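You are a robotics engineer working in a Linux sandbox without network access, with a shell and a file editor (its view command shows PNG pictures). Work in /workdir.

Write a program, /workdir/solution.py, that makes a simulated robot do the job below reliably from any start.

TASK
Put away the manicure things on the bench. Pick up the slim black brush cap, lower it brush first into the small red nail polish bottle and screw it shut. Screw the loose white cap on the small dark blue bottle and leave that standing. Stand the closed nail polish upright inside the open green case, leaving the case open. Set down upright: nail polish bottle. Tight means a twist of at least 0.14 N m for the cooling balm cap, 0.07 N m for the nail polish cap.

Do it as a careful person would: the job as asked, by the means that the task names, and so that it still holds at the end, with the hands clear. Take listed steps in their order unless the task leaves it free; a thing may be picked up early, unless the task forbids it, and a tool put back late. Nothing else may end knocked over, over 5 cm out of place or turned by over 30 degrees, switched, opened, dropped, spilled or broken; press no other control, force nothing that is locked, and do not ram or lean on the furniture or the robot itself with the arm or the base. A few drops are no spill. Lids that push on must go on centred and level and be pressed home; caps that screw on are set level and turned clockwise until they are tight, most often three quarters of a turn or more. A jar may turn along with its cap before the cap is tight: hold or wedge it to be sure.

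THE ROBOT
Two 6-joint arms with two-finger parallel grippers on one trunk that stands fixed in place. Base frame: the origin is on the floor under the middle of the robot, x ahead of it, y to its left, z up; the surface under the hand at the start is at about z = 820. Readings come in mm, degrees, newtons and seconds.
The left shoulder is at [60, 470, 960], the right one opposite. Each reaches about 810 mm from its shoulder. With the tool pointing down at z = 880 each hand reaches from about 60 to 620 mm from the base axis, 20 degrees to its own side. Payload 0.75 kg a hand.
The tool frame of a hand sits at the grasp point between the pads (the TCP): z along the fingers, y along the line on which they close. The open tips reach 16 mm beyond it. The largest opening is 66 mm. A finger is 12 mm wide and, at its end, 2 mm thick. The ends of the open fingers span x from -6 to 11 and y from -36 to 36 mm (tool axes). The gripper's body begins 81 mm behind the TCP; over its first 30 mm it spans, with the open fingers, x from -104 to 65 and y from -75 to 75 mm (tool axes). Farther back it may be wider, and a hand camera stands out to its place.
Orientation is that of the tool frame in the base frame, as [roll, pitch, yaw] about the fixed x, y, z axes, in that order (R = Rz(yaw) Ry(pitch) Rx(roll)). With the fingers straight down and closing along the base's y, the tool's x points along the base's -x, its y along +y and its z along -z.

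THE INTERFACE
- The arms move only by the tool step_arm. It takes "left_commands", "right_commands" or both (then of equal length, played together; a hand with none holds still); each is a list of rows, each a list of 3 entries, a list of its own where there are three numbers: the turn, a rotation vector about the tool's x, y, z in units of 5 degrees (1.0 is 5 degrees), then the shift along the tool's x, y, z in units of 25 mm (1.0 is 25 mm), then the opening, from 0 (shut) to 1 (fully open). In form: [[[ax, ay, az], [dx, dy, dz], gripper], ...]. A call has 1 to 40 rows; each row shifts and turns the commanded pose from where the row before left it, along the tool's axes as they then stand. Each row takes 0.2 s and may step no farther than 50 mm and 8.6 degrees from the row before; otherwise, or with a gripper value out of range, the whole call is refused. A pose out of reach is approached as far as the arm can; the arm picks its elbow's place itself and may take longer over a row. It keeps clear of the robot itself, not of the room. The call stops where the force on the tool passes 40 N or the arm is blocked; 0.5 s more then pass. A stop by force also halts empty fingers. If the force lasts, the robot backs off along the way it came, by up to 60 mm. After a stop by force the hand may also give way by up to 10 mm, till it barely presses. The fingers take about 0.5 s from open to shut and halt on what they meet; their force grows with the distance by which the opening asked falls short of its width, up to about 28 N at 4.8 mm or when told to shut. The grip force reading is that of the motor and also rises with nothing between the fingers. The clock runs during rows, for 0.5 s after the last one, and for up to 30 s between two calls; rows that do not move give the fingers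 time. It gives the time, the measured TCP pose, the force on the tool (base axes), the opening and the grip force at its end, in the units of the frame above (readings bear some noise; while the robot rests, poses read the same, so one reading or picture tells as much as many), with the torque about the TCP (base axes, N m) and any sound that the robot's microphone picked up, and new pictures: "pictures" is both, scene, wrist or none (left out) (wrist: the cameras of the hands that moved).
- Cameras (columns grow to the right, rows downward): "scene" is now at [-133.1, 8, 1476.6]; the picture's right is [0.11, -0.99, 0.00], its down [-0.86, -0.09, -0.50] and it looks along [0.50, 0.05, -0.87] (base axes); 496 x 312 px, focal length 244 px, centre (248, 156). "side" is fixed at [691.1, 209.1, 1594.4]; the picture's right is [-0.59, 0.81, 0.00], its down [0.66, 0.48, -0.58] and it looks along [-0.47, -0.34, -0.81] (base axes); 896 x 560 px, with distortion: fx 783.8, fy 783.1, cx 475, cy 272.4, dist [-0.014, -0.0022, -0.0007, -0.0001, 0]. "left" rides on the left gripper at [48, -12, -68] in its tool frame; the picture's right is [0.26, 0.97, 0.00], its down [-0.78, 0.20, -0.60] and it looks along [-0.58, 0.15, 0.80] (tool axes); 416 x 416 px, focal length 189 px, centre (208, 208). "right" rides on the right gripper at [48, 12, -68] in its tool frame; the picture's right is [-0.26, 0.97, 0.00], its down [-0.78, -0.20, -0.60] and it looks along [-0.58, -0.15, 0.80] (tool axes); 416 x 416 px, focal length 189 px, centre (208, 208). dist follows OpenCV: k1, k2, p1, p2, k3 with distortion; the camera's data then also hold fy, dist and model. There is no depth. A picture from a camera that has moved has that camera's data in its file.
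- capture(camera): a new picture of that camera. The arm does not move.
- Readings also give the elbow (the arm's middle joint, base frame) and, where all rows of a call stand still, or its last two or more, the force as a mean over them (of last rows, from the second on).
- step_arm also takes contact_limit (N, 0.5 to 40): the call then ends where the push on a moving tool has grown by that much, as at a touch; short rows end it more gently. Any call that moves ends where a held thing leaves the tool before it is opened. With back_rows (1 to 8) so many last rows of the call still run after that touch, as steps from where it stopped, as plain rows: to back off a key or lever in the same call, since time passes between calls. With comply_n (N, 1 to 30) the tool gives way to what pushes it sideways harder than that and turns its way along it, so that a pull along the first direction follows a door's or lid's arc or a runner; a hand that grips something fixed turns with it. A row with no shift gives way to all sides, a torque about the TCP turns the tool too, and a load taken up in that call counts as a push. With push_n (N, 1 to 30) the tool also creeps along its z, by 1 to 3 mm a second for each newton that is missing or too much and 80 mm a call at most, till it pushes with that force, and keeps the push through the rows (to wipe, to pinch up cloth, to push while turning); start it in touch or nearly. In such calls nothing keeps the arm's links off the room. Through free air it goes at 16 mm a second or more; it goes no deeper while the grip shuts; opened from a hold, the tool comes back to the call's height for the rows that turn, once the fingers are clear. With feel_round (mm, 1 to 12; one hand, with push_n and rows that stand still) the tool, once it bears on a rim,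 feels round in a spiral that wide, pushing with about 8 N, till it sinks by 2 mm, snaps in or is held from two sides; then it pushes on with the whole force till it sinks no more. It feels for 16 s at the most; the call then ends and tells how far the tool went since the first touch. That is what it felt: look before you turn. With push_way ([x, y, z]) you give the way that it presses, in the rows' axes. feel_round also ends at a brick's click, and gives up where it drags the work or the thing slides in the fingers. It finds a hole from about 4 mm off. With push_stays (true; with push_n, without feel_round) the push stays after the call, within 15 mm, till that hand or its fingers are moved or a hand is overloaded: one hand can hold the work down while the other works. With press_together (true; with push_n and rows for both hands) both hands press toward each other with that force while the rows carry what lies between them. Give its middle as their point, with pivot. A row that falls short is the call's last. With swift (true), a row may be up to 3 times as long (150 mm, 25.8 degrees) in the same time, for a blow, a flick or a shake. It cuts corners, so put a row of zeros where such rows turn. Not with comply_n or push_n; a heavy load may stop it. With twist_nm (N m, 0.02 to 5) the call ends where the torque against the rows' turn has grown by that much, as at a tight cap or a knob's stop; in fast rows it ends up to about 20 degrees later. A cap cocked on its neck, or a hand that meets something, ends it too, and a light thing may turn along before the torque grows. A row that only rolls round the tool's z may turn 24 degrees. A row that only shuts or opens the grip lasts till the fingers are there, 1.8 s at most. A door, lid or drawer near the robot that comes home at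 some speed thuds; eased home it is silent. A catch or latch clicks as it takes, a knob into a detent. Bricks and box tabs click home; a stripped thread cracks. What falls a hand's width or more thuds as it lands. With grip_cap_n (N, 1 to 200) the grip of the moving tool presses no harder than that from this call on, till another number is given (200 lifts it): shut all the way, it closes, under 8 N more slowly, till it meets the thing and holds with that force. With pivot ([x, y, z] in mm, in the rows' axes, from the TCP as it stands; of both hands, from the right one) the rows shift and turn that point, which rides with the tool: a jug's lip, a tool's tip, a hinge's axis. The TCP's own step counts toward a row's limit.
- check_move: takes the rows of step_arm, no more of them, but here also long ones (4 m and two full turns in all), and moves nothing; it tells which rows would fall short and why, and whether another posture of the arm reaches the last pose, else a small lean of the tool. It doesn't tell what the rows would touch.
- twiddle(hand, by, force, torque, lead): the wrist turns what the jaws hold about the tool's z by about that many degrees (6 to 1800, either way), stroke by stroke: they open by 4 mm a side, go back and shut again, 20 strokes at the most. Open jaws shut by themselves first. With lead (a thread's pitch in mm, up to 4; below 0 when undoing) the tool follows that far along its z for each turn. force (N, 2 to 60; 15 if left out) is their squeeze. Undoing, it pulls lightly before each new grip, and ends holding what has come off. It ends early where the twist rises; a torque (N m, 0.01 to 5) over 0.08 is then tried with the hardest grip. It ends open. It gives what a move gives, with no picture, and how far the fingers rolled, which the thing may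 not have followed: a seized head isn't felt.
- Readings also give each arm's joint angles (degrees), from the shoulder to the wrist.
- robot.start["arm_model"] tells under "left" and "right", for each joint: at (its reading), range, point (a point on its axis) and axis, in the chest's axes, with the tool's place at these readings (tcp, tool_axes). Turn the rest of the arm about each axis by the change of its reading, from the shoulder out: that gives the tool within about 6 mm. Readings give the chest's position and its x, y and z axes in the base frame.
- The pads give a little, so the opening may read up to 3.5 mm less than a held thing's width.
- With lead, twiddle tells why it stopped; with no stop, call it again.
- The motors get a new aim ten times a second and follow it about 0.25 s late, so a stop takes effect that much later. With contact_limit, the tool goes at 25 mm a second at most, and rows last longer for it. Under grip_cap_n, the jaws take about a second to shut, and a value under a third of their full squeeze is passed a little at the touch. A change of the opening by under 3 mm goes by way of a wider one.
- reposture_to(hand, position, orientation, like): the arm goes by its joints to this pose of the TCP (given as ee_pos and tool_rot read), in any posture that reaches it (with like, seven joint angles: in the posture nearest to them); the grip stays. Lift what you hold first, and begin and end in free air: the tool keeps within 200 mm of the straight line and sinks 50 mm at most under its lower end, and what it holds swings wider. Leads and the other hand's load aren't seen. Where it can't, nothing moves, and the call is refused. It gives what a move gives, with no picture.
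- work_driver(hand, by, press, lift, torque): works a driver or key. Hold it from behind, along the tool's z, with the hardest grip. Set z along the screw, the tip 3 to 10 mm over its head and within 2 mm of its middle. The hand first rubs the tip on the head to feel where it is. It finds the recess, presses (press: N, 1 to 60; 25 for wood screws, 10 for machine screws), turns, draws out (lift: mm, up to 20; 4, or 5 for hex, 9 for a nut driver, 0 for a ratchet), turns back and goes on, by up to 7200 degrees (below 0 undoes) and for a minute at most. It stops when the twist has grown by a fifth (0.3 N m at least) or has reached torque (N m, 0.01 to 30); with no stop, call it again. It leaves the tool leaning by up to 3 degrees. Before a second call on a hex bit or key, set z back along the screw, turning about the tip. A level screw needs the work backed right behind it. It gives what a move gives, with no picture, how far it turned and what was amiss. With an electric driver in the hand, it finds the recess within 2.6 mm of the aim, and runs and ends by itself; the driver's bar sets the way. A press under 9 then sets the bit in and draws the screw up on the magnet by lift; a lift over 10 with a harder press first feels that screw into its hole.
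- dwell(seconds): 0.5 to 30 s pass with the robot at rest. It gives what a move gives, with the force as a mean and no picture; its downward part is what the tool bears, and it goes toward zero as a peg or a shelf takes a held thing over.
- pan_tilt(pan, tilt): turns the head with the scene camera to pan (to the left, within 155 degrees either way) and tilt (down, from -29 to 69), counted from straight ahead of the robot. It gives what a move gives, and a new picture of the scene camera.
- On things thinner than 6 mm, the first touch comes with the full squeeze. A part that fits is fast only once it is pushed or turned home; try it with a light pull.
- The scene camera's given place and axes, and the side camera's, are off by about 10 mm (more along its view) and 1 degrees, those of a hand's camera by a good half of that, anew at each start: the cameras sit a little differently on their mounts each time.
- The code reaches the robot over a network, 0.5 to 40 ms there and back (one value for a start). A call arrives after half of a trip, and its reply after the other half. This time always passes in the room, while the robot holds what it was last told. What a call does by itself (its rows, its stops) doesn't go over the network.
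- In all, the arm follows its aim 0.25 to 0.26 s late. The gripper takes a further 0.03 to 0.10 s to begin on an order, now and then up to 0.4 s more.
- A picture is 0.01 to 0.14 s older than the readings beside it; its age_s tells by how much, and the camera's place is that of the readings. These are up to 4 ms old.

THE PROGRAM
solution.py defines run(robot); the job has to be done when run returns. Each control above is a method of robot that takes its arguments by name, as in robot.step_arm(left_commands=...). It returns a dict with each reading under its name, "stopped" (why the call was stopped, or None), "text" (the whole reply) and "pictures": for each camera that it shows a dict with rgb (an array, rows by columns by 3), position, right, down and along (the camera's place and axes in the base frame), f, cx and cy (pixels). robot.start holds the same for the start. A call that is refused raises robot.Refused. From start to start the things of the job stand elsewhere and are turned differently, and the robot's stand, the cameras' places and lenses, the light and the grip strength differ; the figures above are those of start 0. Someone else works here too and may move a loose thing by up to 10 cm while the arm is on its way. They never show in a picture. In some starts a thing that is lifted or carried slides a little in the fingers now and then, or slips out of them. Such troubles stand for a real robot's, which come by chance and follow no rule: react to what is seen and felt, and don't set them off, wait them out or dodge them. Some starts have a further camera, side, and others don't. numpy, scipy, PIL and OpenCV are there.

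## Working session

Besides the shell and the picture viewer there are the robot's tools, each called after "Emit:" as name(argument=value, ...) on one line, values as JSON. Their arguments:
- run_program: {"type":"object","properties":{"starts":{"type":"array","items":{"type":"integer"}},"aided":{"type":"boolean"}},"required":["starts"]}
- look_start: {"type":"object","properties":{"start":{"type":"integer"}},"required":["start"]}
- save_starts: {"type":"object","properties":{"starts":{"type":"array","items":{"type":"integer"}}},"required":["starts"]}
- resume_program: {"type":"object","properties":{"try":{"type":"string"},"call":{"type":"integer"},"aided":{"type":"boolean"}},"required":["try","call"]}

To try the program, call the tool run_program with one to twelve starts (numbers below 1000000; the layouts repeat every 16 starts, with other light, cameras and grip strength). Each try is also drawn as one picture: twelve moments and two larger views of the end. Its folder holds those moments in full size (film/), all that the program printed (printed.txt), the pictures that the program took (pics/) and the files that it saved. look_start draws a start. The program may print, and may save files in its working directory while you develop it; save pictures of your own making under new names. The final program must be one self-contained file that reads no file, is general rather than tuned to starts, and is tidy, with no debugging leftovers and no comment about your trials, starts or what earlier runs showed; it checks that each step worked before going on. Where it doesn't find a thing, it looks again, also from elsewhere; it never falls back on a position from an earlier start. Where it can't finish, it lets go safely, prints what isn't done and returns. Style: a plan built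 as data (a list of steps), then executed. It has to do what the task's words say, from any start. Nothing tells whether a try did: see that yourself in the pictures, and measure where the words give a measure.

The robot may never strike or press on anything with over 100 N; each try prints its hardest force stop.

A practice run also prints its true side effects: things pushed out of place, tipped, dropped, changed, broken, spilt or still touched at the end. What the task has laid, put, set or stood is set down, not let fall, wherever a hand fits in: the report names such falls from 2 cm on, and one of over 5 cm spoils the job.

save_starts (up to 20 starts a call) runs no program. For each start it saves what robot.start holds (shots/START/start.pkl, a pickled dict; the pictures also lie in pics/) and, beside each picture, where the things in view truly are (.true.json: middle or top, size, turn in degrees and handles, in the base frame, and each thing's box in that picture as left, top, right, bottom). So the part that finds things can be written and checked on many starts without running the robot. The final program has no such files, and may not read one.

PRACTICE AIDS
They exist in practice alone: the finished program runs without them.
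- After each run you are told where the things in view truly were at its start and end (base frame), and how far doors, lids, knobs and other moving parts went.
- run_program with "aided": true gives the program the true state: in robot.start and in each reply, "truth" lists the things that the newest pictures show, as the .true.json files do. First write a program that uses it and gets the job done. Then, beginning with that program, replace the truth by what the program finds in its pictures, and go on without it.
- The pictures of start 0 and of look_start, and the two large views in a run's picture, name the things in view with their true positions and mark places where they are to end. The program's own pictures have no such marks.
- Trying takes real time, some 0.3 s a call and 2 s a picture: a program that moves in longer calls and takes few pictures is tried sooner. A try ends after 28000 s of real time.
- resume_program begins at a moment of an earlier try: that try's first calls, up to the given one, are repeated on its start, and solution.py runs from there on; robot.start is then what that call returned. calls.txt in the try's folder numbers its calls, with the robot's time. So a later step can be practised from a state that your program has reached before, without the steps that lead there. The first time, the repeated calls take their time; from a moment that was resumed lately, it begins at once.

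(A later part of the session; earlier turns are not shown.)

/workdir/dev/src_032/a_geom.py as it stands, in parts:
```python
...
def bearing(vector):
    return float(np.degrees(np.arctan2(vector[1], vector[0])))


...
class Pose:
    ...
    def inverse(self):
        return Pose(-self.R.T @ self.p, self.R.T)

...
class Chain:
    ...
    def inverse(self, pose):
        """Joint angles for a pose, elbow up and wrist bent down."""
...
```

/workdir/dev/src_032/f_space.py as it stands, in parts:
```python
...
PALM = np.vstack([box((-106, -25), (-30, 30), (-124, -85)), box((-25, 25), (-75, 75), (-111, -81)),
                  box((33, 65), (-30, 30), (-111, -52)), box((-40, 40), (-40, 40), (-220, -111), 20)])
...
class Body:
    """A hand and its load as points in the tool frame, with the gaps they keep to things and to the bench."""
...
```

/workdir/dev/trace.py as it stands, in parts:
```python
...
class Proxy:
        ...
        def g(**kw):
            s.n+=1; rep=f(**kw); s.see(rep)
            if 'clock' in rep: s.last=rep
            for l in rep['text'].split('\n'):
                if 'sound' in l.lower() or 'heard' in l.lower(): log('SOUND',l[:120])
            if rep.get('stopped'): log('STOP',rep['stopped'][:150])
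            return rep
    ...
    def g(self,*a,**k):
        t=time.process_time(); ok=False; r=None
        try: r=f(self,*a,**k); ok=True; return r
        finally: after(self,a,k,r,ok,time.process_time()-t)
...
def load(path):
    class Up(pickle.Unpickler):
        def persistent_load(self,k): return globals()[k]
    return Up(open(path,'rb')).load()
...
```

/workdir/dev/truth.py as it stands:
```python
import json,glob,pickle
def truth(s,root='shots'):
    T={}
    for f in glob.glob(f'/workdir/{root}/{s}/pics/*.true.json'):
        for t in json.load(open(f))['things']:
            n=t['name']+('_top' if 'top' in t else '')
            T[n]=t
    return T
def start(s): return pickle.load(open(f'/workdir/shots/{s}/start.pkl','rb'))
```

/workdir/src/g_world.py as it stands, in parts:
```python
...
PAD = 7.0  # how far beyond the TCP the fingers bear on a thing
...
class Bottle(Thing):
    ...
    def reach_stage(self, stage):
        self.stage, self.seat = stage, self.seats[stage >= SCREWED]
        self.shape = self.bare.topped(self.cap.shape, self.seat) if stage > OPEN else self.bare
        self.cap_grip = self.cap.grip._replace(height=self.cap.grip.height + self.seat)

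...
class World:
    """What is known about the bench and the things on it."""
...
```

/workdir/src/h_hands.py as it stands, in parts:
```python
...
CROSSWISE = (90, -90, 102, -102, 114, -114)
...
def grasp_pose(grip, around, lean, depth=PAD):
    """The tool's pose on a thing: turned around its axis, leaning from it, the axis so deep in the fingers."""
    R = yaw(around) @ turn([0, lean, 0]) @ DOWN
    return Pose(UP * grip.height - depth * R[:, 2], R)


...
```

```bash
cd /workdir; cat src/a_geom.py src/b_robot.py src/f_space.py
```

```text
import collections
import contextlib
import copy
import itertools

import cv2
import numpy as np
from scipy.ndimage import map_coordinates
from scipy.spatial import cKDTree
from scipy.spatial.transform import Rotation

HANDS = ("left", "right")
UP = np.array([0.0, 0.0, 1.0])
DOWN = np.diag([-1.0, 1.0, -1.0])


class Trouble(Exception):
    """A step did not work out."""


# ------------------------------------------------------------------ geometry

def turn(vector):
    """Rotation matrix of a rotation vector in degrees."""
    return cv2.Rodrigues(np.radians(np.asarray(vector, float)))[0]


def turn_of(matrix):
    return Rotation.from_matrix(matrix).as_rotvec(degrees=True)


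def yaw(angle):
    return turn([0, 0, angle])


def norm(vector):
    return float(np.linalg.norm(vector))


def unit(vector):
    return np.asarray(vector, float) / (norm(vector) + 1e-12)


def wrap(angle, period=360.0):
    return (angle + period / 2) % period - period / 2


def bearing(vector):
    return float(np.degrees(np.arctan2(vector[1], vector[0])))


def angle_between(a, b):
    return float(np.degrees(np.arctan2(norm(np.cross(a, b)), np.dot(a, b))))


def swing(a, b):
    """The shortest rotation that takes direction a to direction b."""
    return turn(unit(np.cross(a, b)) * angle_between(a, b))


class Pose:
    """A rigid transform: place p in mm and axes R."""

    def __init__(self, p=(0, 0, 0), R=None):
        self.p = np.array(p, float)
        self.R = np.eye(3) if R is None else np.array(R, float)

    def __matmul__(self, other):
        return Pose(self.p + self.R @ other.p, self.R @ other.R)

    def __call__(self, points):
        return np.asarray(points, float) @ self.R.T + self.p

    def inverse(self):
        return Pose(-self.R.T @ self.p, self.R.T)

    def shifted(self, shift):
        return Pose(self.p + shift, self.R)

    def backed(self, distance):
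        return self.shifted(-distance * self.R[:, 2])

    def toward(self, other, part):
        return Pose(self.p + part * (other.p - self.p),
                    self.R @ turn(part * turn_of(self.R.T @ other.R)))


def least_squares(residuals, x, spread, rounds=4, scale=2.0, centre=None):
    """Robust Gauss-Newton fit with a Gaussian prior; gives the fit and its covariance."""
    x = np.array(x, float)
    spread = np.asarray(spread, float)
    centre = x.copy() if centre is None else centre
    for _ in range(rounds):
        r = residuals(x)
        J = np.stack([(residuals(x + 1e-3 * e) - r) / 1e-3 for e in np.eye(len(x))], 1)
        w = 1 / (1 + (r / scale) ** 2)
        H = J.T @ (J * w[:, None]) + np.diag(spread ** -2)
        x = x - np.linalg.solve(H, J.T @ (w * r) + (x - centre) / spread ** 2)
    return x, np.linalg.inv(H)


# ---------------------------------------------------------------- kinematics

class Chain:
    """The six joints of one arm: waist, shoulder, elbow and a spherical wrist."""

    def __init__(self, model, chest):
        used = [j for j, axis in enumerate(model["axis"]) if norm(axis) > 0.5]
        self.used = used
        points = np.array(model["point"])[used] + chest
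        self.limits = np.array(model["range"])[used]
        self.shoulder = points[1]
        self.upper = norm(points[2] - points[1])
        self.fore = norm(points[4] - points[2])
        self.hand = norm(np.array(model["tcp"]) + chest - points[4])
        self.sense = np.sign(model["axis"][used[0]][2])
        rise = (points[2] - points[1])[2] / self.upper
        ahead = np.cross(model["axis"][used[1]], UP) @ (points[2] - points[1])
        self.crook = np.sign(ahead) * np.degrees(np.arccos(rise)) - model["at"][used[1]]

    def links(self, q):
        """The elbow's place, the wrist's place and the tool's pose at joint angles q."""
        s = self.sense
        R = yaw(s * q[0])
        elbow = self.shoulder + R @ turn([0, q[1] + self.crook, 0])[:, 2] * self.upper
        R = R @ turn([0, q[1] + q[2], 0])
        wrist = elbow + R[:, 2] * self.fore
        R = R @ yaw(s * q[3]) @ turn([0, q[4], 0]) @ yaw(s * q[5])
        return elbow, wrist, Pose(wrist + R[:, 2] * self.hand, R)

    def forward(self, q):
        return self.links(q)[2]

    def stretch(self, pose):
        """How far the wrist is from the arm's full stretch, in mm."""
        return self.upper + self.fore - norm(pose.p - pose.R[:, 2] * self.hand - self.shoulder)

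    def inverse(self, pose):
        """Joint angles for a pose, elbow up and wrist bent down."""
        d = pose.p - pose.R[:, 2] * self.hand - self.shoulder
        a, b, c = self.upper, self.fore, min(norm(d), self.upper + self.fore - 0.01)
        heading = bearing(d)
        bend = np.degrees(np.arccos(np.clip((c * c - a * a - b * b) / (2 * a * b), -1, 1)))
        lean = angle_between(d, UP) - np.degrees(np.arcsin(b * np.sin(np.radians(bend)) / c))
        W = (yaw(heading) @ turn([0, lean + bend, 0])).T @ pose.R
        s = self.sense
        return np.array([s * heading, lean - self.crook, bend + self.crook,
                         s * bearing(W[:, 2]), angle_between(W[:, 2], UP),
                         s * bearing([-W[2, 0], W[2, 1]])])


# ----------------------------------------------------------------- the robot

FULL_OPEN = 66.0
BLOCKED = 10.0  # the cost from which a pose or a way counts as impossible
ROLL_END = 166.0
JOINT_LAG = np.array([0.09, 0.72, 0.29, 0.08, 0.18, 0.15])  # degrees lost to friction
JOINT_FINE = np.array([0.06, 0.06, 0.1, 0.04, 0.04, 0.4])  # degrees not worth a move


def camera_pose(picture):
    axes = np.c_[picture["right"], picture["down"], picture["along"]]
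    return Pose(picture["position"], Rotation.from_matrix(axes).as_matrix())


class Arm:
    """One arm with its calibration: joint offsets, sag and the hand camera's mount."""

    def __init__(self, hand, start):
        self.hand = hand
        self.side = 1.0 if hand == "left" else -1.0
        self.chain = Chain(start["arm_model"][hand], np.round(start["chest position"]))
        self.errors = np.zeros(len(CALIBRATION_SPREAD))
        self.read(start)
        self.slack = np.zeros(6)
        self.grip = self.width
        self.mount = self.chain.forward(self.q).inverse() @ camera_pose(start["pictures"][hand])

    def read(self, reply):
        axes = Rotation.from_euler("xyz", reply[self.hand + "_tool_rot"], degrees=True)
        self.q = self.chain.inverse(Pose(reply[self.hand + "_ee_pos"], axes.as_matrix()))
        self.width = reply[self.hand + "_width"]
        self.force = np.array(reply.get(self.hand + "_mean force", reply[self.hand + "_force"]))
        self.moment = np.array(reply[self.hand + "_moment"])

    def offsets(self, q, errors=None):
        """What has to be added to the read joint angles q to get the true ones."""
        e = self.errors if errors is None else errors
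        fore, hand = np.sin(np.radians([q[1] + q[2], q[1] + q[2] + q[4]]))
        bracket = np.radians(q[5])
        sag = [0, e[12] * np.sin(np.radians(q[1])), e[13] * (fore - 1),
               e[14] * np.sin(bracket), e[15] * hand + e[16] * np.cos(bracket), 0]
        return e[:6] + sag

    def tool_at(self, q, errors=None):
        return self.chain.forward(q + self.offsets(q, errors))

    def eye(self, errors=None):
        """The camera's pose in the tool frame."""
        e = self.errors if errors is None else errors
        return Pose(self.mount.p + e[6:9], turn(e[9:12]) @ self.mount.R)

    @property
    def pose(self):
        return self.tool_at(self.q)

    @property
    def aim(self):
        """The joint angles that the motors are pulling toward."""
        return self.q + self.slack

    @property
    def roll(self):
        """How far the last joint has turned clockwise."""
        return self.chain.sense * self.q[5]

    @property
    def torque(self):
        """The last motor's clockwise torque, friction included."""
        return -self.moment @ self.chain.forward(self.q).R[:, 2]

    def holds(self, grip):
        return self.grip == 0 and self.width > 0.45 * grip.width

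    def joints_for(self, pose):
        """The joint readings at which the tool truly has this pose."""
        q = self.chain.inverse(pose)
        q = q - self.offsets(q - self.errors[:6])
        q[5] = wrap(q[5])
        return q

    def strain(self, pose):
        """How awkward a pose is for the arm: near 0 if easy, BLOCKED or more if out of reach."""
        spare = self.chain.stretch(pose)
        if not 10 < spare < 400:
            return BLOCKED
        q = self.joints_for(pose)
        low, high = self.chain.limits.T
        if q[4] < 16 or abs(q[3]) > 90 or np.any((q < low + 4) | (q > high - 4)):
            return BLOCKED
        return (max(0, 35 - spare) / 25) ** 2 + 0.4 * (q[3] / 60) ** 2 + (max(0, 35 - q[4]) / 25) ** 2

    def reaches(self, pose):
        return self.strain(pose) < BLOCKED

    def heading(self, place):
        return bearing(np.asarray(place)[:2] - self.chain.shoulder[:2])

    def facing(self, place, lean=0.0, roll=0.0, swerve=0.0):
        """A pose at a place, fingers down, leaning away from the shoulder and rolled clockwise."""
        return Pose(place, yaw(self.heading(place) + swerve) @ turn([0, -lean, 0]) @ DOWN @ yaw(roll))

    def path(self, q, speed, start=None):
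        """Joint aims along a straight line from the present aim to q, one for each row."""
        start = self.aim if start is None else start
        plain = np.array([1, 1, 1, 1, 1, 0])
        a, b = self.chain.forward(start * plain), self.chain.forward(q * plain)
        swung, rolled = norm(turn_of(a.R.T @ b.R)), abs(q[5] - start[5])
        rows = int(max(norm(b.p - a.p) / (0.2 * speed), (swung + rolled) / 8.0)) + 1
        aims = []
        for part in np.arange(1, rows + 1) / rows:
            roll = self.chain.sense * (start[5] + part * (q[5] - start[5]))
            aims.append(self.chain.inverse(a.toward(b, part) @ Pose(R=yaw(roll))))
        return aims

    def path_to(self, q, speed, start=None):
        """Joint aims that end at the readings q, allowing for each joint's friction."""
        way = q - (self.q if start is None else start)
        kept = self.aim if start is None else q
        return self.path(np.where(abs(way) > JOINT_FINE, q + JOINT_LAG * np.sign(way), kept), speed, start)

    def rows(self, aims):
        """Rows for step_arm that pass through these aims, and the slack that they leave in the joints."""
        rows, last, q = [], self.chain.forward(self.aim), self.q
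        for aim in aims:
            pose = self.chain.forward(aim)
            step = last.inverse() @ pose
            rows.append([list(turn_of(step.R) / 5), list(step.p / 25),
                         float(np.clip(self.grip / FULL_OPEN, 0, 1))])
            last, q = pose, np.clip(q, aim - JOINT_LAG, aim + JOINT_LAG)
        return rows, aims[-1] - q


class Rig:
    """Both arms, moved in true coordinates."""

    def __init__(self, robot):
        self.robot = robot
        self.arms = [Arm(hand, robot.start) for hand in HANDS]

    def other(self, arm):
        return self.arms[arm is self.arms[0]]

    def play(self, paths, rest=0, **options):
        """Play joint aims for one or both arms."""
        length = max(len(aims) for aims in paths.values()) + rest
        paths = {arm: arm.rows(aims + [aims[-1]] * (length - len(aims))) for arm, aims in paths.items()}
        for first in range(0, length, 40):
            commands = {arm.hand + "_commands": rows[first:first + 40] for arm, (rows, _) in paths.items()}
            try:
                reply = self.robot.step_arm(**commands, **options)
            except self.robot.Refused as refusal:
                raise Trouble(f"a move was refused: {refusal}")
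            for arm in self.arms:
                arm.read(reply)
            for arm, (_, slack) in paths.items():
                arm.slack = slack * (not reply["stopped"])
            if reply["stopped"]:
                raise Trouble("a move was " + reply["stopped"])

    def move(self, goals, speed=120.0, rest=1):
        """Move in a straight line to {arm: pose}."""
        self.play({arm: arm.path_to(arm.joints_for(pose), speed) for arm, pose in goals.items()}, rest)

    def shift(self, arm, shift, point=(0, 0, 0), level=False, speed=40.0):
        """Shift a point of the tool without turning the aim; if level, the height is left to itself."""
        aim, goal, step = arm.chain.forward(arm.aim), arm.pose(point) + shift, np.zeros(3)
        for _ in range(25):
            q = arm.chain.inverse(aim.shifted(step))
            reached = arm.tool_at(np.clip(arm.q, q - JOINT_LAG, q + JOINT_LAG))
            step += 0.7 * (goal - reached(point)) * [1, 1, not level]
        self.play({arm: arm.path(arm.chain.inverse(aim.shifted(step)), speed)})

    def settle(self, arm, pose, within=0.6, height=1.2, point=(0, 0, 0), speed=50.0, tries=9):
        """Move until a point of the tool lies so near to where the pose puts it, across and in height."""
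        bearing_up = arm.force[2]
        for n in range(tries):
            off, askew = pose(point) - arm.pose(point), norm(turn_of(arm.pose.R.T @ pose.R))
            if norm(off) > 40 or askew > (1.2 if n < 2 else 3.0):
                self.move({arm: pose}, speed)
            elif norm(off[:2]) > within or abs(off[2]) > height:
                self.shift(arm, off, point, level=abs(off[2]) < height, speed=speed)
            else:
                return
            if arm.force[2] > max(bearing_up, 0) + 24:
                self.shift(arm, UP * 6)
                raise Trouble("the hand met something")

    def twist(self, arm, degrees, rest=1, **options):
        """Roll the tool clockwise."""
        rolls = np.linspace(0, degrees, int(degrees / 8) + 2)[1:]
        self.play({arm: [arm.aim + [0, 0, 0, 0, 0, arm.chain.sense * roll] for roll in rolls]}, rest, **options)

    def pause(self, arm):
        self.play({arm: [arm.aim]}, 3)

    def set_grip(self, arm, width):
        arm.grip = width
        self.pause(arm)

    def look(self, arm):
        """A view from a hand's camera, whose place also tells how the arm has crept since its last move."""
        picture, aim = self.robot.capture(camera=arm.hand)["pictures"][arm.hand], arm.aim
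        arm.q = arm.chain.inverse(camera_pose(picture) @ arm.mount.inverse())
        arm.slack = aim - arm.q
        return View(arm, picture)


# ------------------------------------------------------------- keeping clear

LOW_CLUTTER, TALL_CLUTTER = 92.0, 185.0  # other things surely reach the first height and may reach the second


def box(x, y, z, step=12.0):
    """Points on the faces of a box."""
    axes = [np.linspace(low, high, int((high - low) / step) + 2) for low, high in (x, y, z)]
    grid = np.array(list(itertools.product(*axes)))
    return grid[np.any((grid == grid.min(0)) | (grid == grid.max(0)), 1)]


PALM = np.vstack([box((-106, -25), (-30, 30), (-124, -85)), box((-25, 25), (-75, 75), (-111, -81)),
                  box((33, 65), (-30, 30), (-111, -52)), box((-40, 40), (-40, 40), (-220, -111), 20)])
FINGER = np.vstack([subdivide([[tip, y * 2, 15.6], [x * 18, 4.5 + y * 17, -30], [x * 22, 6.5 + y * 35, -81]], 6)
                    for x, tip in ((-1, -1.8), (0, 3.1), (1, 8.1)) for y in (0, 1)])


class Body:
    """A hand and its load as points in the tool frame, with the gaps they keep to things and to the bench."""

    def __init__(self, width, load=np.zeros((0, 3))):
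        fingers = np.vstack([finger(FINGER, side, width) for side in (-1, 1)])
        self.points = np.vstack([PALM, fingers, load])
        self.gaps = np.r_[np.full(len(PALM), 11.0), 4.5 - fingers[:, 2] / 16, np.full(len(load), 4.0)]
        self.floors = np.r_[np.full(len(PALM), 10.0), np.full(len(fingers), 1.0), np.full(len(load), -9.0)]


class Space:
    """What a hand has to keep clear of: the bench, the clutter on it and some clouds of points."""

    def __init__(self, bench, clutter, clouds):
        self.bench, self.clutter, self.solids = bench, cKDTree(clutter), cKDTree(np.vstack(clouds))

    def risk(self, body, pose, comfort=14.0):
        """0 where a body has room, 1 where it barely has, BLOCKED or more where it may touch."""
        points = pose(body.points)
        heights = points[:, 2] - self.bench
        beside = self.clutter.query(points[:, :2], distance_upper_bound=40)[0] - body.gaps
        apart = self.solids.query(points, distance_upper_bound=40)[0] - body.gaps
        room = min(apart.min(), np.min(beside[heights < LOW_CLUTTER], initial=40))
        depth = max(-room, np.max(body.floors - heights))
        if depth > 0:
            return BLOCKED + depth
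        lowest = np.min(heights[beside < 3], initial=TALL_CLUTTER)
        return max(0, 1 - room / comfort) ** 2 + 3 * np.sqrt((TALL_CLUTTER - lowest) / (TALL_CLUTTER - LOW_CLUTTER))

    def room(self, places):
        """How far places on the bench lie from everything else."""
        low = self.solids.data[self.solids.data[:, 2] < self.bench + 110, :2]
        return cKDTree(np.vstack([low, self.clutter.data])).query(np.asarray(places)[..., :2])[0]


def cheapest(options, further, limit=BLOCKED):
    """Of (cost, option) pairs, the one that is cheapest once further(option) is added; or (limit, None)."""
    best = limit, None
    for cost, option in sorted(options, key=lambda pair: pair[0]):
        if cost >= best[0] - 0.03:
            break
        best = min(best, (cost + further(option), option), key=lambda pair: pair[0])
    return best
```

```bash
cd /workdir; cat src/d_shapes.py src/e_search.py; cat dev/a43.py dev/a37.py dev/drop2.py dev/trace.py dev/sum.sh dev/show.sh
```

```text
# -------------------------------------------------------- shapes of the things

# A colour: a test for its pixels, a value that rises across its outline, and the least such rise.
Tone = collections.namedtuple("Tone", "test cue weakest either_way", defaults=[False])

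RED = Tone(lambda r, g, b: (r > 1.7 * g + 0.03) & (r > 1.45 * b), lambda r, g, b: g - r, 0.05)
BLUE = Tone(lambda r, g, b: (b > 1.22 * r + 0.02) & (b > 1.12 * g) & (r < 0.7),
            lambda r, g, b: np.minimum(r, b), 0.1)
GREEN = Tone(lambda r, g, b: (g > 1.07 * r) & (g > 1.14 * b) & (r > 0.88 * b),
             lambda r, g, b: (r + b) / 2 - g, 0.05)
BLACK = Tone(lambda r, g, b: (r + g + b < 1.0) & (abs(r - b) < 0.09) & (abs(r - g) < 0.06),
             lambda r, g, b: (r + g + b) / 3, 0.12)
WHITE = Tone(lambda r, g, b: (g > 0.3) & (abs(r - g) < 0.15 * g) & (b > 0.88 * g) & (b < 1.3 * g),
             lambda r, g, b: (r + g + b) / 3, 0.05, either_way=True)
HOLE = Tone(None, lambda r, g, b: r, 0.12)

CIRCLE = np.array([[np.cos(a), np.sin(a)] for a in np.arange(32) * np.pi / 16])


def subdivide(points, step=4.0):
    """The same polyline with its points at most a step apart."""
    points = np.asarray(points, float)
    pieces = [np.linspace(a, b, int(norm(b - a) / step) + 1, endpoint=False)
              for a, b in zip(points, points[1:])]
    return np.vstack(pieces + [points[-1:]])


def sweep(loop, *profile):
    """The surface made by a loop that is scaled and raised as the (scale, z) pairs tell."""
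    size = np.abs(loop).max()
    return np.vstack([np.c_[loop * radius / size, np.full(len(loop), z)]
                      for radius, z in subdivide(np.array(profile) * [size, 1])])


def cushion(half, bulge):
    """A square whose sides bulge outward."""
    t = np.linspace(-1, 1, 9)[:-1]
    side = np.c_[half - bulge * t * t, (half - bulge) * t]
    return np.vstack([side @ yaw(angle)[:2, :2].T for angle in (0, 90, 180, 270)])


def rounded(a, b, radius):
    """A rectangle with half sides a and b and round corners."""
    loop = radius * CIRCLE + np.sign(CIRCLE[np.arange(32) // 8 * 8 + 4]) * [a - radius, b - radius]
    return subdivide(np.r_[loop, loop[:1]], 5.0)[:-1]


class Shape:
    """A form that stands on z = 0: convex parts and upward rims, each a pair of points and tone.

    It looks the same after a turn by its period, in degrees; that of a round one is 1.
    Glossy sides mirror the bench when seen from above; then only the first part's crown shows.
    """

    def __init__(self, parts, rims=(), period=1, crown=None):
        self.parts, self.rims, self.period = list(parts), list(rims), period
        self.crown = crown or self.parts[0]
        self.points = np.vstack([points for points, _ in parts])
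        self.height = self.points[:, 2].max()
        self.radius = np.abs(self.points[:, :2]).max()
        self.middle = UP * self.height / 2

    def topped(self, cap, z):
        """This shape with a cap whose foot is at the height z."""
        def raised(items):
            return [(points + UP * z, tone) for points, tone in items]
        return Shape(self.parts + raised(cap.parts), raised(cap.rims), self.period, self.crown)


SQUARE, OBLONG = cushion(13.1, 2.4), rounded(49.7, 34, 17)
LID_HINGE = Pose([0, 34, 37.7], turn([-120, 0, 0])) @ Pose([0, -34, 0])
POLISH = Shape([(sweep(SQUARE, (0.92, 0), (1, 2), (1, 31), (0.86, 33), (0.3, 35.5)), RED)],
               [(sweep(SQUARE, (0.3, 35.5)), HOLE)], period=90)
BRUSH = Shape([(sweep(CIRCLE, (7.3, 28.3), (7.3, 58.2), (6.2, 59.7)), BLACK),
               (sweep(CIRCLE[::4], (1.5, 0), (1.7, 9)), RED)])
BALM = Shape([(sweep(CIRCLE, (15, 0), (15.4, 2), (15.5, 34.5), (9.6, 45.6)), BLUE),
              (sweep(CIRCLE, (8.4, 50.4), (8.4, 67.8)), BLUE)],
             crown=(sweep(CIRCLE, (15.5, 34.5), (9.6, 45.6)), BLUE))
BALM_CAP = Shape([(sweep(CIRCLE, (11.45, 0), (11.45, 17.4)), WHITE)], [(sweep(CIRCLE, (11.45, 17.4)), WHITE)])
CASE = Shape([(sweep(OBLONG, (1, 0), (1, 35.7)), GREEN),
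              (LID_HINGE(sweep(OBLONG, (1, -1.3), (1, 2.3), (0.05, 2.3))), GREEN)], period=360)


# --------------------------------------------------- fitting shapes to pictures

class Sighting:
    """How a shape at a pose should look in a view, and the edges found along that outline."""

    def __init__(self, shape, pose, view, reach):
        self.view, self.tried, self.hulls = view, 0, []
        eye = pose.inverse()(view.camera.p)
        core = shape.crown if angle_between(eye - shape.middle, UP) < 31 else shape.parts[0]
        rims = [(points, tone) for points, tone in shape.rims if points[0, 2] < eye[2] - 10]
        for points, tone in [core] + shape.parts[1:] + rims:
            pixels = np.float32(view.project(pose(points)))
            order = cv2.convexHull(pixels, returnPoints=False).ravel()
            self.hulls.append((points[order], pixels[order], tone))
        del self.hulls[len(self.hulls) * int(view.sees(pose(shape.middle))):]
        self.parts = self.hulls[:len(shape.parts)]
        found = [[np.zeros((0, n))] for n in (3, 2, 2)]
        for k, (corners, pixels, tone) in enumerate(self.hulls):
            points, normals = self.along(corners, pixels)
            spots = view.project(pose(points))
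            keep = view.shows(spots)
            if tone.either_way:
                keep &= sample(view.glare, spots + 3 * normals) < 0.5
            for j, (_, other, _) in enumerate(self.parts):
                if j != k < len(self.parts):
                    keep &= [cv2.pointPolygonTest(other, spot, True) < -1.5 for spot in spots.tolist()]
            if keep.any():
                edges, rise = find_edges(view.cue(tone), spots[keep], normals[keep], reach, tone.either_way)
                for column, values in zip(found, (points[keep], edges, normals[keep])):
                    column.append(values[rise > tone.weakest])
                self.tried += keep.sum()
        self.points, self.edges, self.normals = map(np.vstack, found)

    @staticmethod
    def along(corners, pixels):
        """Points about two pixels apart along a hull, and its outward normals there."""
        steps = np.roll(pixels, -1, 0) - pixels
        lengths = np.linalg.norm(steps, axis=1) + 1e-6
        ends = np.r_[0, np.cumsum(lengths)]
        at = np.linspace(0.1, ends[-1], int(np.clip(ends[-1] / 2, 8, 90)), endpoint=False)
        i = np.clip(np.searchsorted(ends, at) - 1, 0, len(steps) - 1)
        part = ((at - ends[i]) / lengths[i])[:, None]
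        points = corners[i] + part * (np.roll(corners, -1, 0)[i] - corners[i])
        return points, steps[i][:, ::-1] * [1, -1] / lengths[i][:, None]

    def misfit(self, pose):
        return np.sum((self.view.project(pose(self.points)) - self.edges) * self.normals, 1)

    def colour_share(self):
        """How much of what lies inside the outline has the shape's colours."""
        right, whole = np.zeros((2,) + self.view.grey.shape, bool)
        for _, pixels, tone in self.parts:
            inside = cv2.fillConvexPoly(np.zeros(whole.shape, np.uint8), np.int32(np.round(pixels)), 1) > 0
            whole |= inside & ~self.view.hidden
            right |= inside & self.view.tinted(tone)
        return right.sum() / (whole.sum() + 1)


def fit_shape(shape, views, pose, spread, reaches=(6, 3, 2), axes=np.eye(3)):
    """Fit a shape's pose to its outline in some views, and score how well they bear it out (0 to 1).

    The spread tells how far it may shift along and turn about the given axes.
    """
    spread = np.array(spread, float)
    if shape.period == 1:
        spread[3:] *= abs(pose.R[:, 2] @ axes) < 0.95
    free, middle = np.flatnonzero(spread), pose(shape.middle)

    def posed(x):
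        change = np.zeros(6)
        change[free] = x
        R = turn(axes @ change[3:]) @ pose.R
        return Pose(middle + axes @ change[:3] - R @ shape.middle, R)

    def misfit(x):
        at = posed(x)
        return np.concatenate([sighting.misfit(at) for sighting in sightings]) / 0.6

    x = np.zeros(len(free))
    for reach in reaches:
        sightings = [Sighting(shape, posed(x), view, reach) for view in views]
        if sum(len(sighting.points) for sighting in sightings) < 10:
            return pose, 0.0
        x, _ = least_squares(misfit, x, spread[free], 3, scale=reach / 2, centre=np.zeros(len(free)))
    scores = sorted((np.sum(abs(s.misfit(posed(x))) < 1) / max(s.tried, 24) * min(1, s.colour_share() / 0.45),
                     min(s.tried, 60)) for s in sightings if s.tried)
    values, weights = np.transpose(scores[len(scores) // 3:])
    return posed(x), float(values @ weights / weights.sum())


def best_fit(shape, views, starts, spread, axes=np.eye(3), tie=0.03):
    """The best of the fits from several starting poses; an earlier start wins a near tie."""
    fits = [fit_shape(shape, views, start, spread, (7, 4, 2), axes) for start in starts]
    top = max(score for _, score in fits)
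    return next(fit for fit in fits if fit[1] >= top - tie)


def better(*fits):
    return max(fits, key=lambda fit: fit[1])


# ------------------------------------------------------- searching the bench

ON_BENCH = [10, 10, 0, 0, 0, 15]  # how far a resting thing's fit may shift and turn
SEEN, SURE = 0.45, 0.7  # the scores from which a fit counts as the thing, and beyond doubt


def best_views(views, point, count=4):
    """The nearest views that show a point."""
    showing = [view for view in views if view.sees(point) and view.shows(view.project([point]))[0]]
    return sorted(showing, key=lambda view: norm(view.camera.p - point))[:count]


def likely_places(views, tone, size, z):
    """Places on the level z where the views agree on a blob of this tone and size, best first."""
    corner, cells, step = np.array([200.0, -500.0]), (334, 160), 3.0
    votes, seen = np.zeros((2,) + cells, np.float32)
    for view in views:
        blob, hidden, near = view.from_above([view.blobs(tone), view.hidden], corner, cells, z, step)
        votes += blob * near
        seen += near * (1 - hidden)
    votes /= np.maximum(seen, 1)
    fine, middle, wide = (cv2.GaussianBlur(votes, (0, 0), size / step * scale) for scale in (0.5, 1.3, 3.5))
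    blobs = fine - middle
    rows, columns = np.nonzero((blobs == cv2.dilate(blobs, np.ones((7, 7)))) & (blobs > 0.02) & (wide < 0.3))
    order = np.argsort(-(blobs * seen / (seen + 2))[rows, columns])
    return [np.r_[corner + step * np.array([columns[i], rows[i]]), z] for i in order]


def overlap_fits(shape, views, rests):
    """Shift each resting pose to where its outline encloses most of its colour and least else; the best come first."""
    steps = np.linspace(-0.7, 0.7, 7) * shape.radius
    starts = [rest.shifted([x, y, 0]) for rest in rests for x in steps for y in steps]
    parts = [points[::7] for points, tone in shape.parts if tone is shape.parts[0][1]]
    gains = np.zeros(len(starts))
    for view in views:
        worth = ((2 * view.blobs(shape.parts[0][1]) - 1) * ~view.hidden)[::4, ::4]
        weight = norm(view.camera.p - rests[0](shape.middle)) ** 2
        for i, start in enumerate(starts):
            inside = np.zeros(worth.shape, np.uint8)
            for points in parts:
                cv2.fillConvexPoly(inside, cv2.convexHull(np.int32(view.project(start(points)) * 4)), 1, shift=4)
            gains[i] += weight * np.sum(worth * inside)
    gains = gains.reshape(len(rests), -1)
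    return [starts[i * gains.shape[1] + gains[i].argmax()] for i in np.argsort(-gains.max(1))]


def find(shape, views, bench, fallen, near, within):
    """Search some views for a shape that stands on the bench, or lies on it; gives its pose and score."""
    core, tone = shape.parts[0]
    middle = UP * (core[:, 2].min() + core[:, 2].max()) / 2
    if fallen:
        rests = [Pose(UP * shape.radius, yaw(angle) @ turn([0, 90, 0])) for angle in range(0, 360, 20)]
    else:
        rests = [Pose(R=yaw(angle)) for angle in range(0, shape.period, 15)]
    level = rests[0](middle)[2] * (1 + tone.either_way)
    places = likely_places(views, tone, shape.radius, bench + level)
    places = [place for place in places if near is None or norm((place - near)[:2]) < within]
    best = None, 0.0
    for place in places[:5]:
        nearest = best_views(views, place)
        starts = [rest.shifted(np.r_[(place - rest(middle))[:2], bench]) for rest in rests]
        if len(starts) > 6 and nearest:
            starts = overlap_fits(shape, nearest, starts)[:4]
        fits = [fit_shape(shape, nearest[:3], start, ON_BENCH, (7, 4)) for start in starts]
        fit = fit_shape(shape, nearest, better(*fits)[0], ON_BENCH, (3, 2))
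        best = better(best, fit)
        if best[1] > SURE:
            break
    return best


def clutter_cells(views, bench, things, step=6.0):
    """The spots of the bench that are taken by anything but the job's things."""
    corner, cells = np.array([280.0, -500.0]), (168, 72)
    bare, seen = np.zeros((2,) + cells)
    for view in views:
        known = view.hidden | view.cover([thing.pose(thing.shape.points) for thing in things])
        known = cv2.dilate(np.uint8(known), np.ones((5, 5)))
        plain = cv2.morphologyEx(np.uint8((view.grey > 0.72) & (view.tint < 0.12) & (view.rough < 0.08)),
                                 cv2.MORPH_OPEN, np.ones((7, 7)))
        plain, known, near = view.from_above([plain, known], corner, cells, bench + 3, step)
        bare += plain * near * (known == 0)
        seen += near * (known == 0)
    taken = np.uint8((seen >= 2) & (bare < np.minimum(1.5, 0.3 * seen)))
    count, labels = cv2.connectedComponents(taken)
    own = cKDTree(np.vstack([thing.pose(thing.shape.points)[:, :2] for thing in things]))
    patches = [corner + step * np.argwhere(labels == label)[:, ::-1] for label in range(1, count)]
    patches = [patch for patch in patches if len(patch) >= 6 and own.query(patch)[0].max() > 48]
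    spots = np.vstack(patches + [corner])
    return spots[own.query(spots)[0] > 16]
import lib; from a37 import *
for r in sorted(glob.glob('/workdir/runs/032_*')+glob.glob('/workdir/runs/029_*')+glob.glob('/workdir/runs/033_start6[123]')):
    job=load(r.split('/')[-1]+'/state_24'); w=job.world; h=job.hands; bad=[]; w.polish.cap.shared=World(job.rig).polish.cap.shared
    for key,stage in (('polish',0),('brush',0),('polish',3),('balm',0)):
        th=w.polish.cap if key=='brush' else getattr(w,key); rest=th.rest
        if stage: th.reach_stage(3)
        for arm,lean in itertools.product(job.rig.arms,CROSSWISE):
            th.arm=arm; th.held_at=th.shared[0]; th.in_hand=grasp_pose(th.shared[0],0,lean).inverse()
            grip=max(th.grips+th.shared,key=lambda g:g.height); around=bearing(th.in_hand.R[1])
            try: h.plan_meeting(th,grip,[grasp_pose(grip,around+half,0) for half in (0,180)],False)
            except Trouble: bad.append('%s%d%s%d'%(key[:2],stage,arm.hand[0],lean))
        th.arm=None; th.rest=rest
    print(r[-2:],*bad,end=' | ')
from lib import *
import io
def load(path):
    class Up(pickle.Unpickler):
        def persistent_load(self,k): return globals()[k]
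    return Up(open('/workdir/runs/'+path+'.pkl','rb')).load()[0]
if __name__=='__main__':
    job=load('033_start63/state_228'); w=job.world; h=job.hands; th=w.polish; arm=th.arm; other=job.rig.other(arm)
    grip=max(th.grips+th.shared,key=lambda g:g.height); around=bearing(th.in_hand.R[1]); print(grip,th.held_at,th.in_hand.p,th.in_hand.R[:,2])
    theirs=Body(grip.width+OPENING); palm=cKDTree(th.in_hand.inverse()(PALM))
    for half in (0,180):
        tool=grasp_pose(grip,around+half,0); print(palm.query(tool(theirs.points))[0].min())
def views_at(run,job,a,b,width=None):
    V=[]
    for f in sorted(glob.glob('/workdir/runs/'+run+'/pics/*.png')):
        n=f.split('/')[-1][:-4]
        if '.' in n or not a<int(n.split('_')[0])<=b: continue
        j=json.load(open(f[:-4]+'.json')); j['rgb']=cv2.imread(f)[...,::-1]; arm=job.rig.arms[n.endswith('right')]
        arm.q=arm.chain.inverse(Pose(j['position'],Rotation.from_matrix(np.c_[j['right'],j['down'],j['along']]).as_matrix())@arm.mount.inverse())
        if width: arm.width=width
        V.append(View(arm,j))
    return V
def steps(run):
    import re
    return [(int(m[2]),int(m[1]),m[3]) for m in (re.match(r'\[(\d+) .*== \(from (\d+)\) (.*) rel',l) for l in open('/workdir/runs/'+run+'/log.txt')) if m]
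import os
_S=int(os.getcwd().split('start')[-1]); _rng=np.random.default_rng(_S)
DROPS=[['brush cap','blue bottle0','stow'],['white cap','nail polish2','blue bottle3'],['nail polish0','white cap','blue bottle2'],['brush cap','nail polish3','white cap']][_S%4]
_travel=Hands.travel
def travel(self,arm,goal,*a,**k):
    th=self.world.load(arm); key=th and ('stow' if 'case' in G['words'] else th.name+str(getattr(th,'stage','')))
    if key in DROPS and 'right what' not in G['words'] and 'find the' not in G['words']:
        DROPS.remove(key); rig=self.rig
        def play(paths,rest=0):
            del rig.play; aims=paths[arm]; f=_rng.uniform(.25,1); rig.play({arm:aims[:int(len(aims)*f)+1]}); log('DROP',key,'%.2f'%f,desc(th))
            rig.set_grip(arm,arm.width+5); rig.play({arm:[arm.aim]},2); rig.set_grip(arm,0)
            raise Trouble('test drop of '+key)
        rig.play=play
    return _travel(self,arm,goal,*a,**k)
Hands.travel=travel
# ---- dev harness: tracing, pictures, resume states
import pickle,time,sys,traceback
np.set_printoptions(precision=1,suppress=True,linewidth=200)
class Proxy:
    def __init__(s,r,n=0): s.r=r; s.n=n; s.start=r.start; s.Refused=r.Refused; s.last=r.start; s.truth={}; s.see(r.start)
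    def see(s,rep):
        for t in rep.get('truth',[]):
            if 'centre' in t:
                o=s.truth.get(t['name'])
                if o and 'tip' not in t['name'] and not t['name'].startswith(('nail polish','cooling')) and (norm(np.subtract(t['centre'],o['centre']))>1.5 or abs(wrap(t.get('yaw',0)-o.get('yaw',0)))>2): log('MOVED',t['name'],o['centre'],t['centre'])
                s.truth[t['name']]=t
    def __getattr__(s,k):
        f=getattr(s.r,k)
        def g(**kw):
            s.n+=1; rep=f(**kw); s.see(rep)
            if 'clock' in rep: s.last=rep
            for l in rep['text'].split('\n'):
                if 'sound' in l.lower() or 'heard' in l.lower(): log('SOUND',l[:120])
            if rep.get('stopped'): log('STOP',rep['stopped'][:150])
            return rep
        return g
LOG=open('log.txt','w'); PICS=[]; G={}; VIEWS=[]
def log(*a,loud=False):
    P=G.get('P'); t='[%d %.0fs]'%(P.n,P.last.get('clock',0)) if P else ''
    print(t,*a,file=LOG,flush=True)
    if loud: print(t,*a)
TN={'nail polish':'nail polish bottle','blue bottle':'cooling balm bottle','brush cap':'nail polish cap','white cap':'cooling balm cap','green case':'travel soap case'}
def desc(th):
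    z=G['job'].world.z; p=th.pose; t=G['P'].truth.get(TN[th.name]); h=getattr(th,'bare',th.shape).height/2 if th.grip else 18
    s='%s %s tilt%.1f'%(th.name,p.p-[0,0,z],angle_between(p.R[:,2],UP))
    if th.arm: s+=' inhand%s a%.1f w%.1f'%(th.in_hand(UP*th.held_at.height)-[0,0,7] if th.held_at else '',angle_between(th.in_hand.R[:,2],-UP),th.arm.width)
    if t: s+=' | err%s tilt%s yaw%s'%(p(UP*h)-t['centre']-G.get('off',0),t['tilt'],t['yaw'])
    return s
def crop(v,P,half,out=200,marks=()):
    c=v.project(P); k=out/(2*half); M=np.array([[k,0,out/2-k*c[0]],[0,k,out/2-k*c[1]]])
    im=cv2.warpAffine(np.uint8(np.clip(v.rgb*215,0,255)),M,(out,out),flags=cv2.INTER_CUBIC)
    for pts,col in marks:
        for u in np.atleast_2d(pts):
            if len(u): cv2.circle(im,tuple(np.round((M@[*u,1])*4).astype(int)),3,col,-1,cv2.LINE_AA,2)
    return im
def shot(th,views,tag):
    for v in views:
        S=Sighting(th.shape,th.pose,v,2); m=abs(S.misfit(th.pose))<1; d=max((th.middle-v.camera.p)@v.camera.R[:,2],30)
        im=crop(v,th.middle,max(th.shape.height*.8,32)*189/d,200,[(S.edges[m],(0,255,0)),(S.edges[~m],(255,0,0))])[::-1,::-1].copy()
        cv2.putText(im,'%d %s %s'%(G['P'].n,v.arm.hand[0],tag),(2,12),0,.42,(255,0,255),1); PICS.append(im)
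def wrapm(cls,name,after):
    f=getattr(cls,name)
    def g(self,*a,**k):
        t=time.process_time(); ok=False; r=None
        try: r=f(self,*a,**k); ok=True; return r
        finally: after(self,a,k,r,ok,time.process_time()-t)
    setattr(cls,name,g)
_bf=best_fit
def best_fit(*a,**k):
    r=_bf(*a,**k); G['score']=r[1]; G.setdefault('scores',[]).append(round(r[1],2)); return r
CASES=[]
def _pre(name):
    f=getattr(World,name)
    def g(self,th,views):
        t=G['P'].truth.get(TN[th.name])
        CASES.append(dict(n=G['P'].n,name=th.name,stage=getattr(th,'stage',0),p=th.pose.p,R=th.pose.R,tool=th.arm and (th.arm.pose.p,th.arm.pose.R),truth=t,off=G.get('off',0),z=self.z,
            views=[(np.uint8(np.clip(v.rgb*160,0,255)),v.camera.p,v.camera.R,np.packbits(v.hidden),v.f,v.centre) for v in self.views_of(th,views)]))
        return f(self,th,views)
    setattr(World,name,g)
_pre('confirm'); _pre('confirm_held')
def _c(self,a,k,r,ok,t): log(' fit %.2f'%G['score'],desc(a[0]),'' if ok else 'FAIL'); shot(a[0],a[1],'%.2f'%G['score'])
wrapm(World,'confirm',_c); wrapm(World,'confirm_held',_c)
wrapm(World,'search',lambda s,a,k,r,ok,t:log(' search',r,len(a[1]),desc(a[0]) if a[0].pose else a[0].name))
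def _g(g): return g and '%s lean%.0f q6 %.0f h%.0f'%(g.arm.hand,angle_between(g.tool.R[:,2],-UP),G['q'](g),g.grip.height)
def _p(s,a,k,r,ok,t): G['q']=lambda g:g.arm.joints_for(a[0].pose@g.tool)[5]; log(' plan',a[0].name,_g(r),r and r.grip.play,'%.1fs'%t)
wrapm(Hands,'plan_pick',_p)
def _a(a): return '%s %s q6 %.0f F%s w%.1f'%(a.hand[0],a.pose.p-[0,0,G['job'].world.z],a.q[5],a.force.round(0),a.width)
wrapm(Hands,'travel',lambda s,a,k,r,ok,t:log('  travel',_a(a[0]),'off',a[0].pose.p-a[1].p,'%.1fs'%t))
wrapm(Rig,'settle',lambda s,a,k,r,ok,t:log('  settle',_a(a[0]),'off',a[0].pose(a[4] if len(a)>4 else (0,0,0))-a[1](a[4] if len(a)>4 else (0,0,0))))
wrapm(Rig,'set_grip',lambda s,a,k,r,ok,t:log('  grip',_a(a[0])))
def _tw(s,a,k,r,ok,t):
    if a[1]>2: log('  twist %.0f'%a[1],_a(a[0]),'T %.2f'%a[0].torque)
    else: G.setdefault('tq',[]).append('%.0f'%(100*a[0].torque))
wrapm(Rig,'twist',_tw)
wrapm(Job,'turn_tight',lambda s,a,k,r,ok,t:log('  tight',r,_a(a[1]),' '.join(G.pop('tq',[])),[G['P'].truth.get(TN[x.name],{}).get('yaw') for x in (a[0],a[0].cap)]))
wrapm(Job,'enter',lambda s,a,k,r,ok,t:log('  enter',r,a[0].name[0],a[2],'at',a[0].cap.arm.pose.R.T@(a[0].cap.pose.p-a[0].pose(UP*a[0].bare.height)),_a(a[0].cap.arm)))
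wrapm(Job,'try_thread',lambda s,a,k,r,ok,t:log('  thread',ok,G['scores'][-2:]))
wrapm(Hands,'plan_meeting',lambda s,a,k,r,ok,t:log(' meeting',r and r[0].p,'%.1fs'%t))
wrapm(Hands,'lower',lambda s,a,k,r,ok,t:log('  lower',r,'foot %.1f'%(a[0].pose.p[2]-a[1][2]),_a(a[0].arm) if a[0].arm else ''))
def save(job):
    P=job.rig.robot; job.rig.robot=None
    import io
    class Pk(pickle.Pickler):
        def persistent_id(self,o):
            if type(o) is Tone: return [k for k,v in globals().items() if v is o][0]
            if isinstance(o,type) and globals().get(o.__name__) is o and o.__module__==Pose.__module__: return o.__name__
    Pk(open('state_%d.pkl'%P.n,'wb')).dump((job,G.get('off',0))); job.rig.robot=P
def load(path):
    class Up(pickle.Unpickler):
        def persistent_load(self,k): return globals()[k]
    return Up(open(path,'rb')).load()
def finish():
    if PICS:
        for i in range(0,len(PICS),40):
            ims=PICS[i:i+40]; ims=ims+[ims[0]*0]*(-len(ims)%8); cv2.imwrite('sheet%d.png'%(i//40),np.vstack([np.hstack(ims[j:j+8]) for j in range(0,len(ims),8)])[...,::-1])
    pickle.dump(CASES,open('cases.pkl','wb'))
def _cal(s,a,k,r,ok,t):
    P=G['P']; e=[th.pose.p[:2]-P.truth[TN[th.name]]['centre'][:2] for th in s.placed if TN[th.name] in P.truth]
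    if e: G['off']=np.r_[np.median(e,0),s.z-820]
    log('z %.1f'%s.z,G.get('off'),'%.0fs'%t)
wrapm(World,'calibrate',_cal)
def rel():
    T=G['P'].truth; f=lambda c,b:'%.0f'%((T[b]['yaw']-T[c]['yaw'])%360) if c in T and b in T else '-'
    return 'rel '+f('nail polish cap','nail polish bottle')+' '+f('cooling balm cap','cooling balm bottle')
def traced(words,step):
    def g(job,*a):
        G['n0']=G['P'].n; G['words']=words
        if G.get('saved')!=G['P'].n and job.world.clutter is not None: save(job); G['saved']=G['P'].n
        try: step(job,*a)
        except Trouble as t: log('TROUBLE',words,':',t); raise
        finally:
            if G['n0']!=G['P'].n: log('== (from %d)'%G['n0'],words,rel())
    return g
PLAN=[(w,traced(w,s),*b) for w,s,*b in PLAN]
_run=run; _Job=Job
def run(robot):
    global Job,TRIES_IN_ALL
    TRIES_IN_ALL=ATTEMPTS
    P=G['P']=Proxy(robot,int(STATE.split('_')[-1][:-4]) if STATE else 0)
    def make(r):
        global Job
        Job=_Job
        if STATE:
            job,G['off']=load(STATE); job.rig.robot=P
            for a in job.rig.arms: a.read(robot.start)
            new=World(job.rig); w=job.world
            for o,n in zip((w.polish,w.balm,w.case,w.polish.cap,w.balm.cap),(new.polish,new.balm,new.case,new.polish.cap,new.balm.cap)):
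                o.shared=n.shared
                for k,v in n.__dict__.items(): o.__dict__.setdefault(k,v)
        else: job=Job(P)
        G['job']=job; return job
    Job=make
    try: _run(P)
    except Exception: log(traceback.format_exc()[-700:],loud=True)
    finally: finish()
wrapm(Job,'move_aside',lambda s,a,k,r,ok,t:log('  aside',a[0].name,r))
wrapm(Job,'regrip',lambda s,a,k,r,ok,t:log('  regrip',ok))
#!/bin/bash
# sum.sh RUNGLOB: one block per run: turns of the caps, entries, torques, troubles
for d in /workdir/runs/$1; do python3 - $d <<'PY'
import sys,re
L=open(sys.argv[1]+'/log.txt').read().split('\n'); out=[]
for k,(a,b,c) in enumerate((('lower the brush','screw the brush','set the nail polish down'),('put the white','screw the white','leave the blue'))):
    r=[]
    for w in (a,b,c):
        m=[l for l in L if '== ' in l and w in l and 'rel' in l]
        v=m[-1].split('rel')[1].split()[k] if m else '-'
        r.append(None if v=='-' else float(v))
    if None not in r: out.append('turn %d+%d'%((r[1]-r[0])%360,(r[2]-r[1]+30)%360-30))
T=[]
for l in L:
    if '  tight' in l:
        t=list(map(int,l.split(' w')[1].split('[')[0].split()[1:])); T.append('%s n%d T%.0f'%(l.split()[3][0],len(t),sum(t[-6:])/6))
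print(sys.argv[1].split('/')[-1],*out,'|',*T,'| enter',''.join(l.split()[3][0] for l in L if '  enter' in l),'lower',''.join(l.split()[3][0] for l in L if '  lower' in l),'regrip',sum('regrip' in l for l in L),'minfit',min(re.findall(r'fit (\d\.\d\d)','\n'.join(L)) or ['-']),*[l.split(']')[0].split()[0]+']'+l.split(':')[-1][:40] for l in L if 'TROUBLE' in l or 'MOVED' in l or 'SOUND' in l or 'STOP' in l])
PY
done
#!/bin/bash
# show.sh RUN [from call] [to call]: log without routine settle lines
awk -F'[][ ]' -v a=${2:-0} -v b=${3:-9999} '$2>=a && $2<=b' /workdir/runs/$1/log.txt | grep -v "${4:-  settle}" | sed -E 's/ [0-9]+s\]/]/; s/  +/ /g; s/\[ /[/g; s/\. /  /g; s/  +/ /g' | cut -c1-170
```

```bash
cd /workdir/dev; cat > a44.py <<'E'
import lib; from a37 import *
job=load('032_start50/state_24'); w=job.world; h=job.hands; new=World(job.rig)
for name,th,stage in (('polish',new.polish,0),('polish',new.polish,3),('balm',new.balm,0),('balm',new.balm,3),('brush',new.polish.cap,0),('white',new.balm.cap,0)):
    if stage: th.reach_stage(stage)
    out=[]
    for lean in CROSSWISE:
      o=[]
      for depth in (PAD,PAD+5):
        th.in_hand=grasp_pose(th.shared[0],0,lean,depth).inverse()
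        grip=max(th.grips+th.shared,key=lambda g:g.height); around=bearing(th.in_hand.R[1])
        theirs=Body(grip.opening); palm=cKDTree(th.in_hand.inverse()(PALM))
        o.append(max(palm.query(grasp_pose(grip,around+half,0)(theirs.points))[0].min() for half in (0,180)))
      out.append('%d:%.0f/%.0f'%(lean,*o))
    print(name,stage,*out)
E
python3 a44.py
```

```text
polish 0 90:10/14 -90:18/23 102:26/31 -102:42/46 114:40/45 -114:63/66
polish 3 90:25/29 -90:29/32 102:41/46 -102:58/62 114:56/61 -114:85/90
balm 0 90:7/12 -90:18/23 102:24/29 -102:42/46 114:38/43 -114:62/65
balm 3 90:24/28 -90:35/38 102:40/45 -102:64/67 114:55/60 -114:86/91
brush 0 90:18/23 -90:18/23 102:34/39 -102:46/50 114:48/53 -114:72/75
white 0 90:9/13 -90:18/23 102:25/30 -102:39/44 114:39/44 -114:57/60
```

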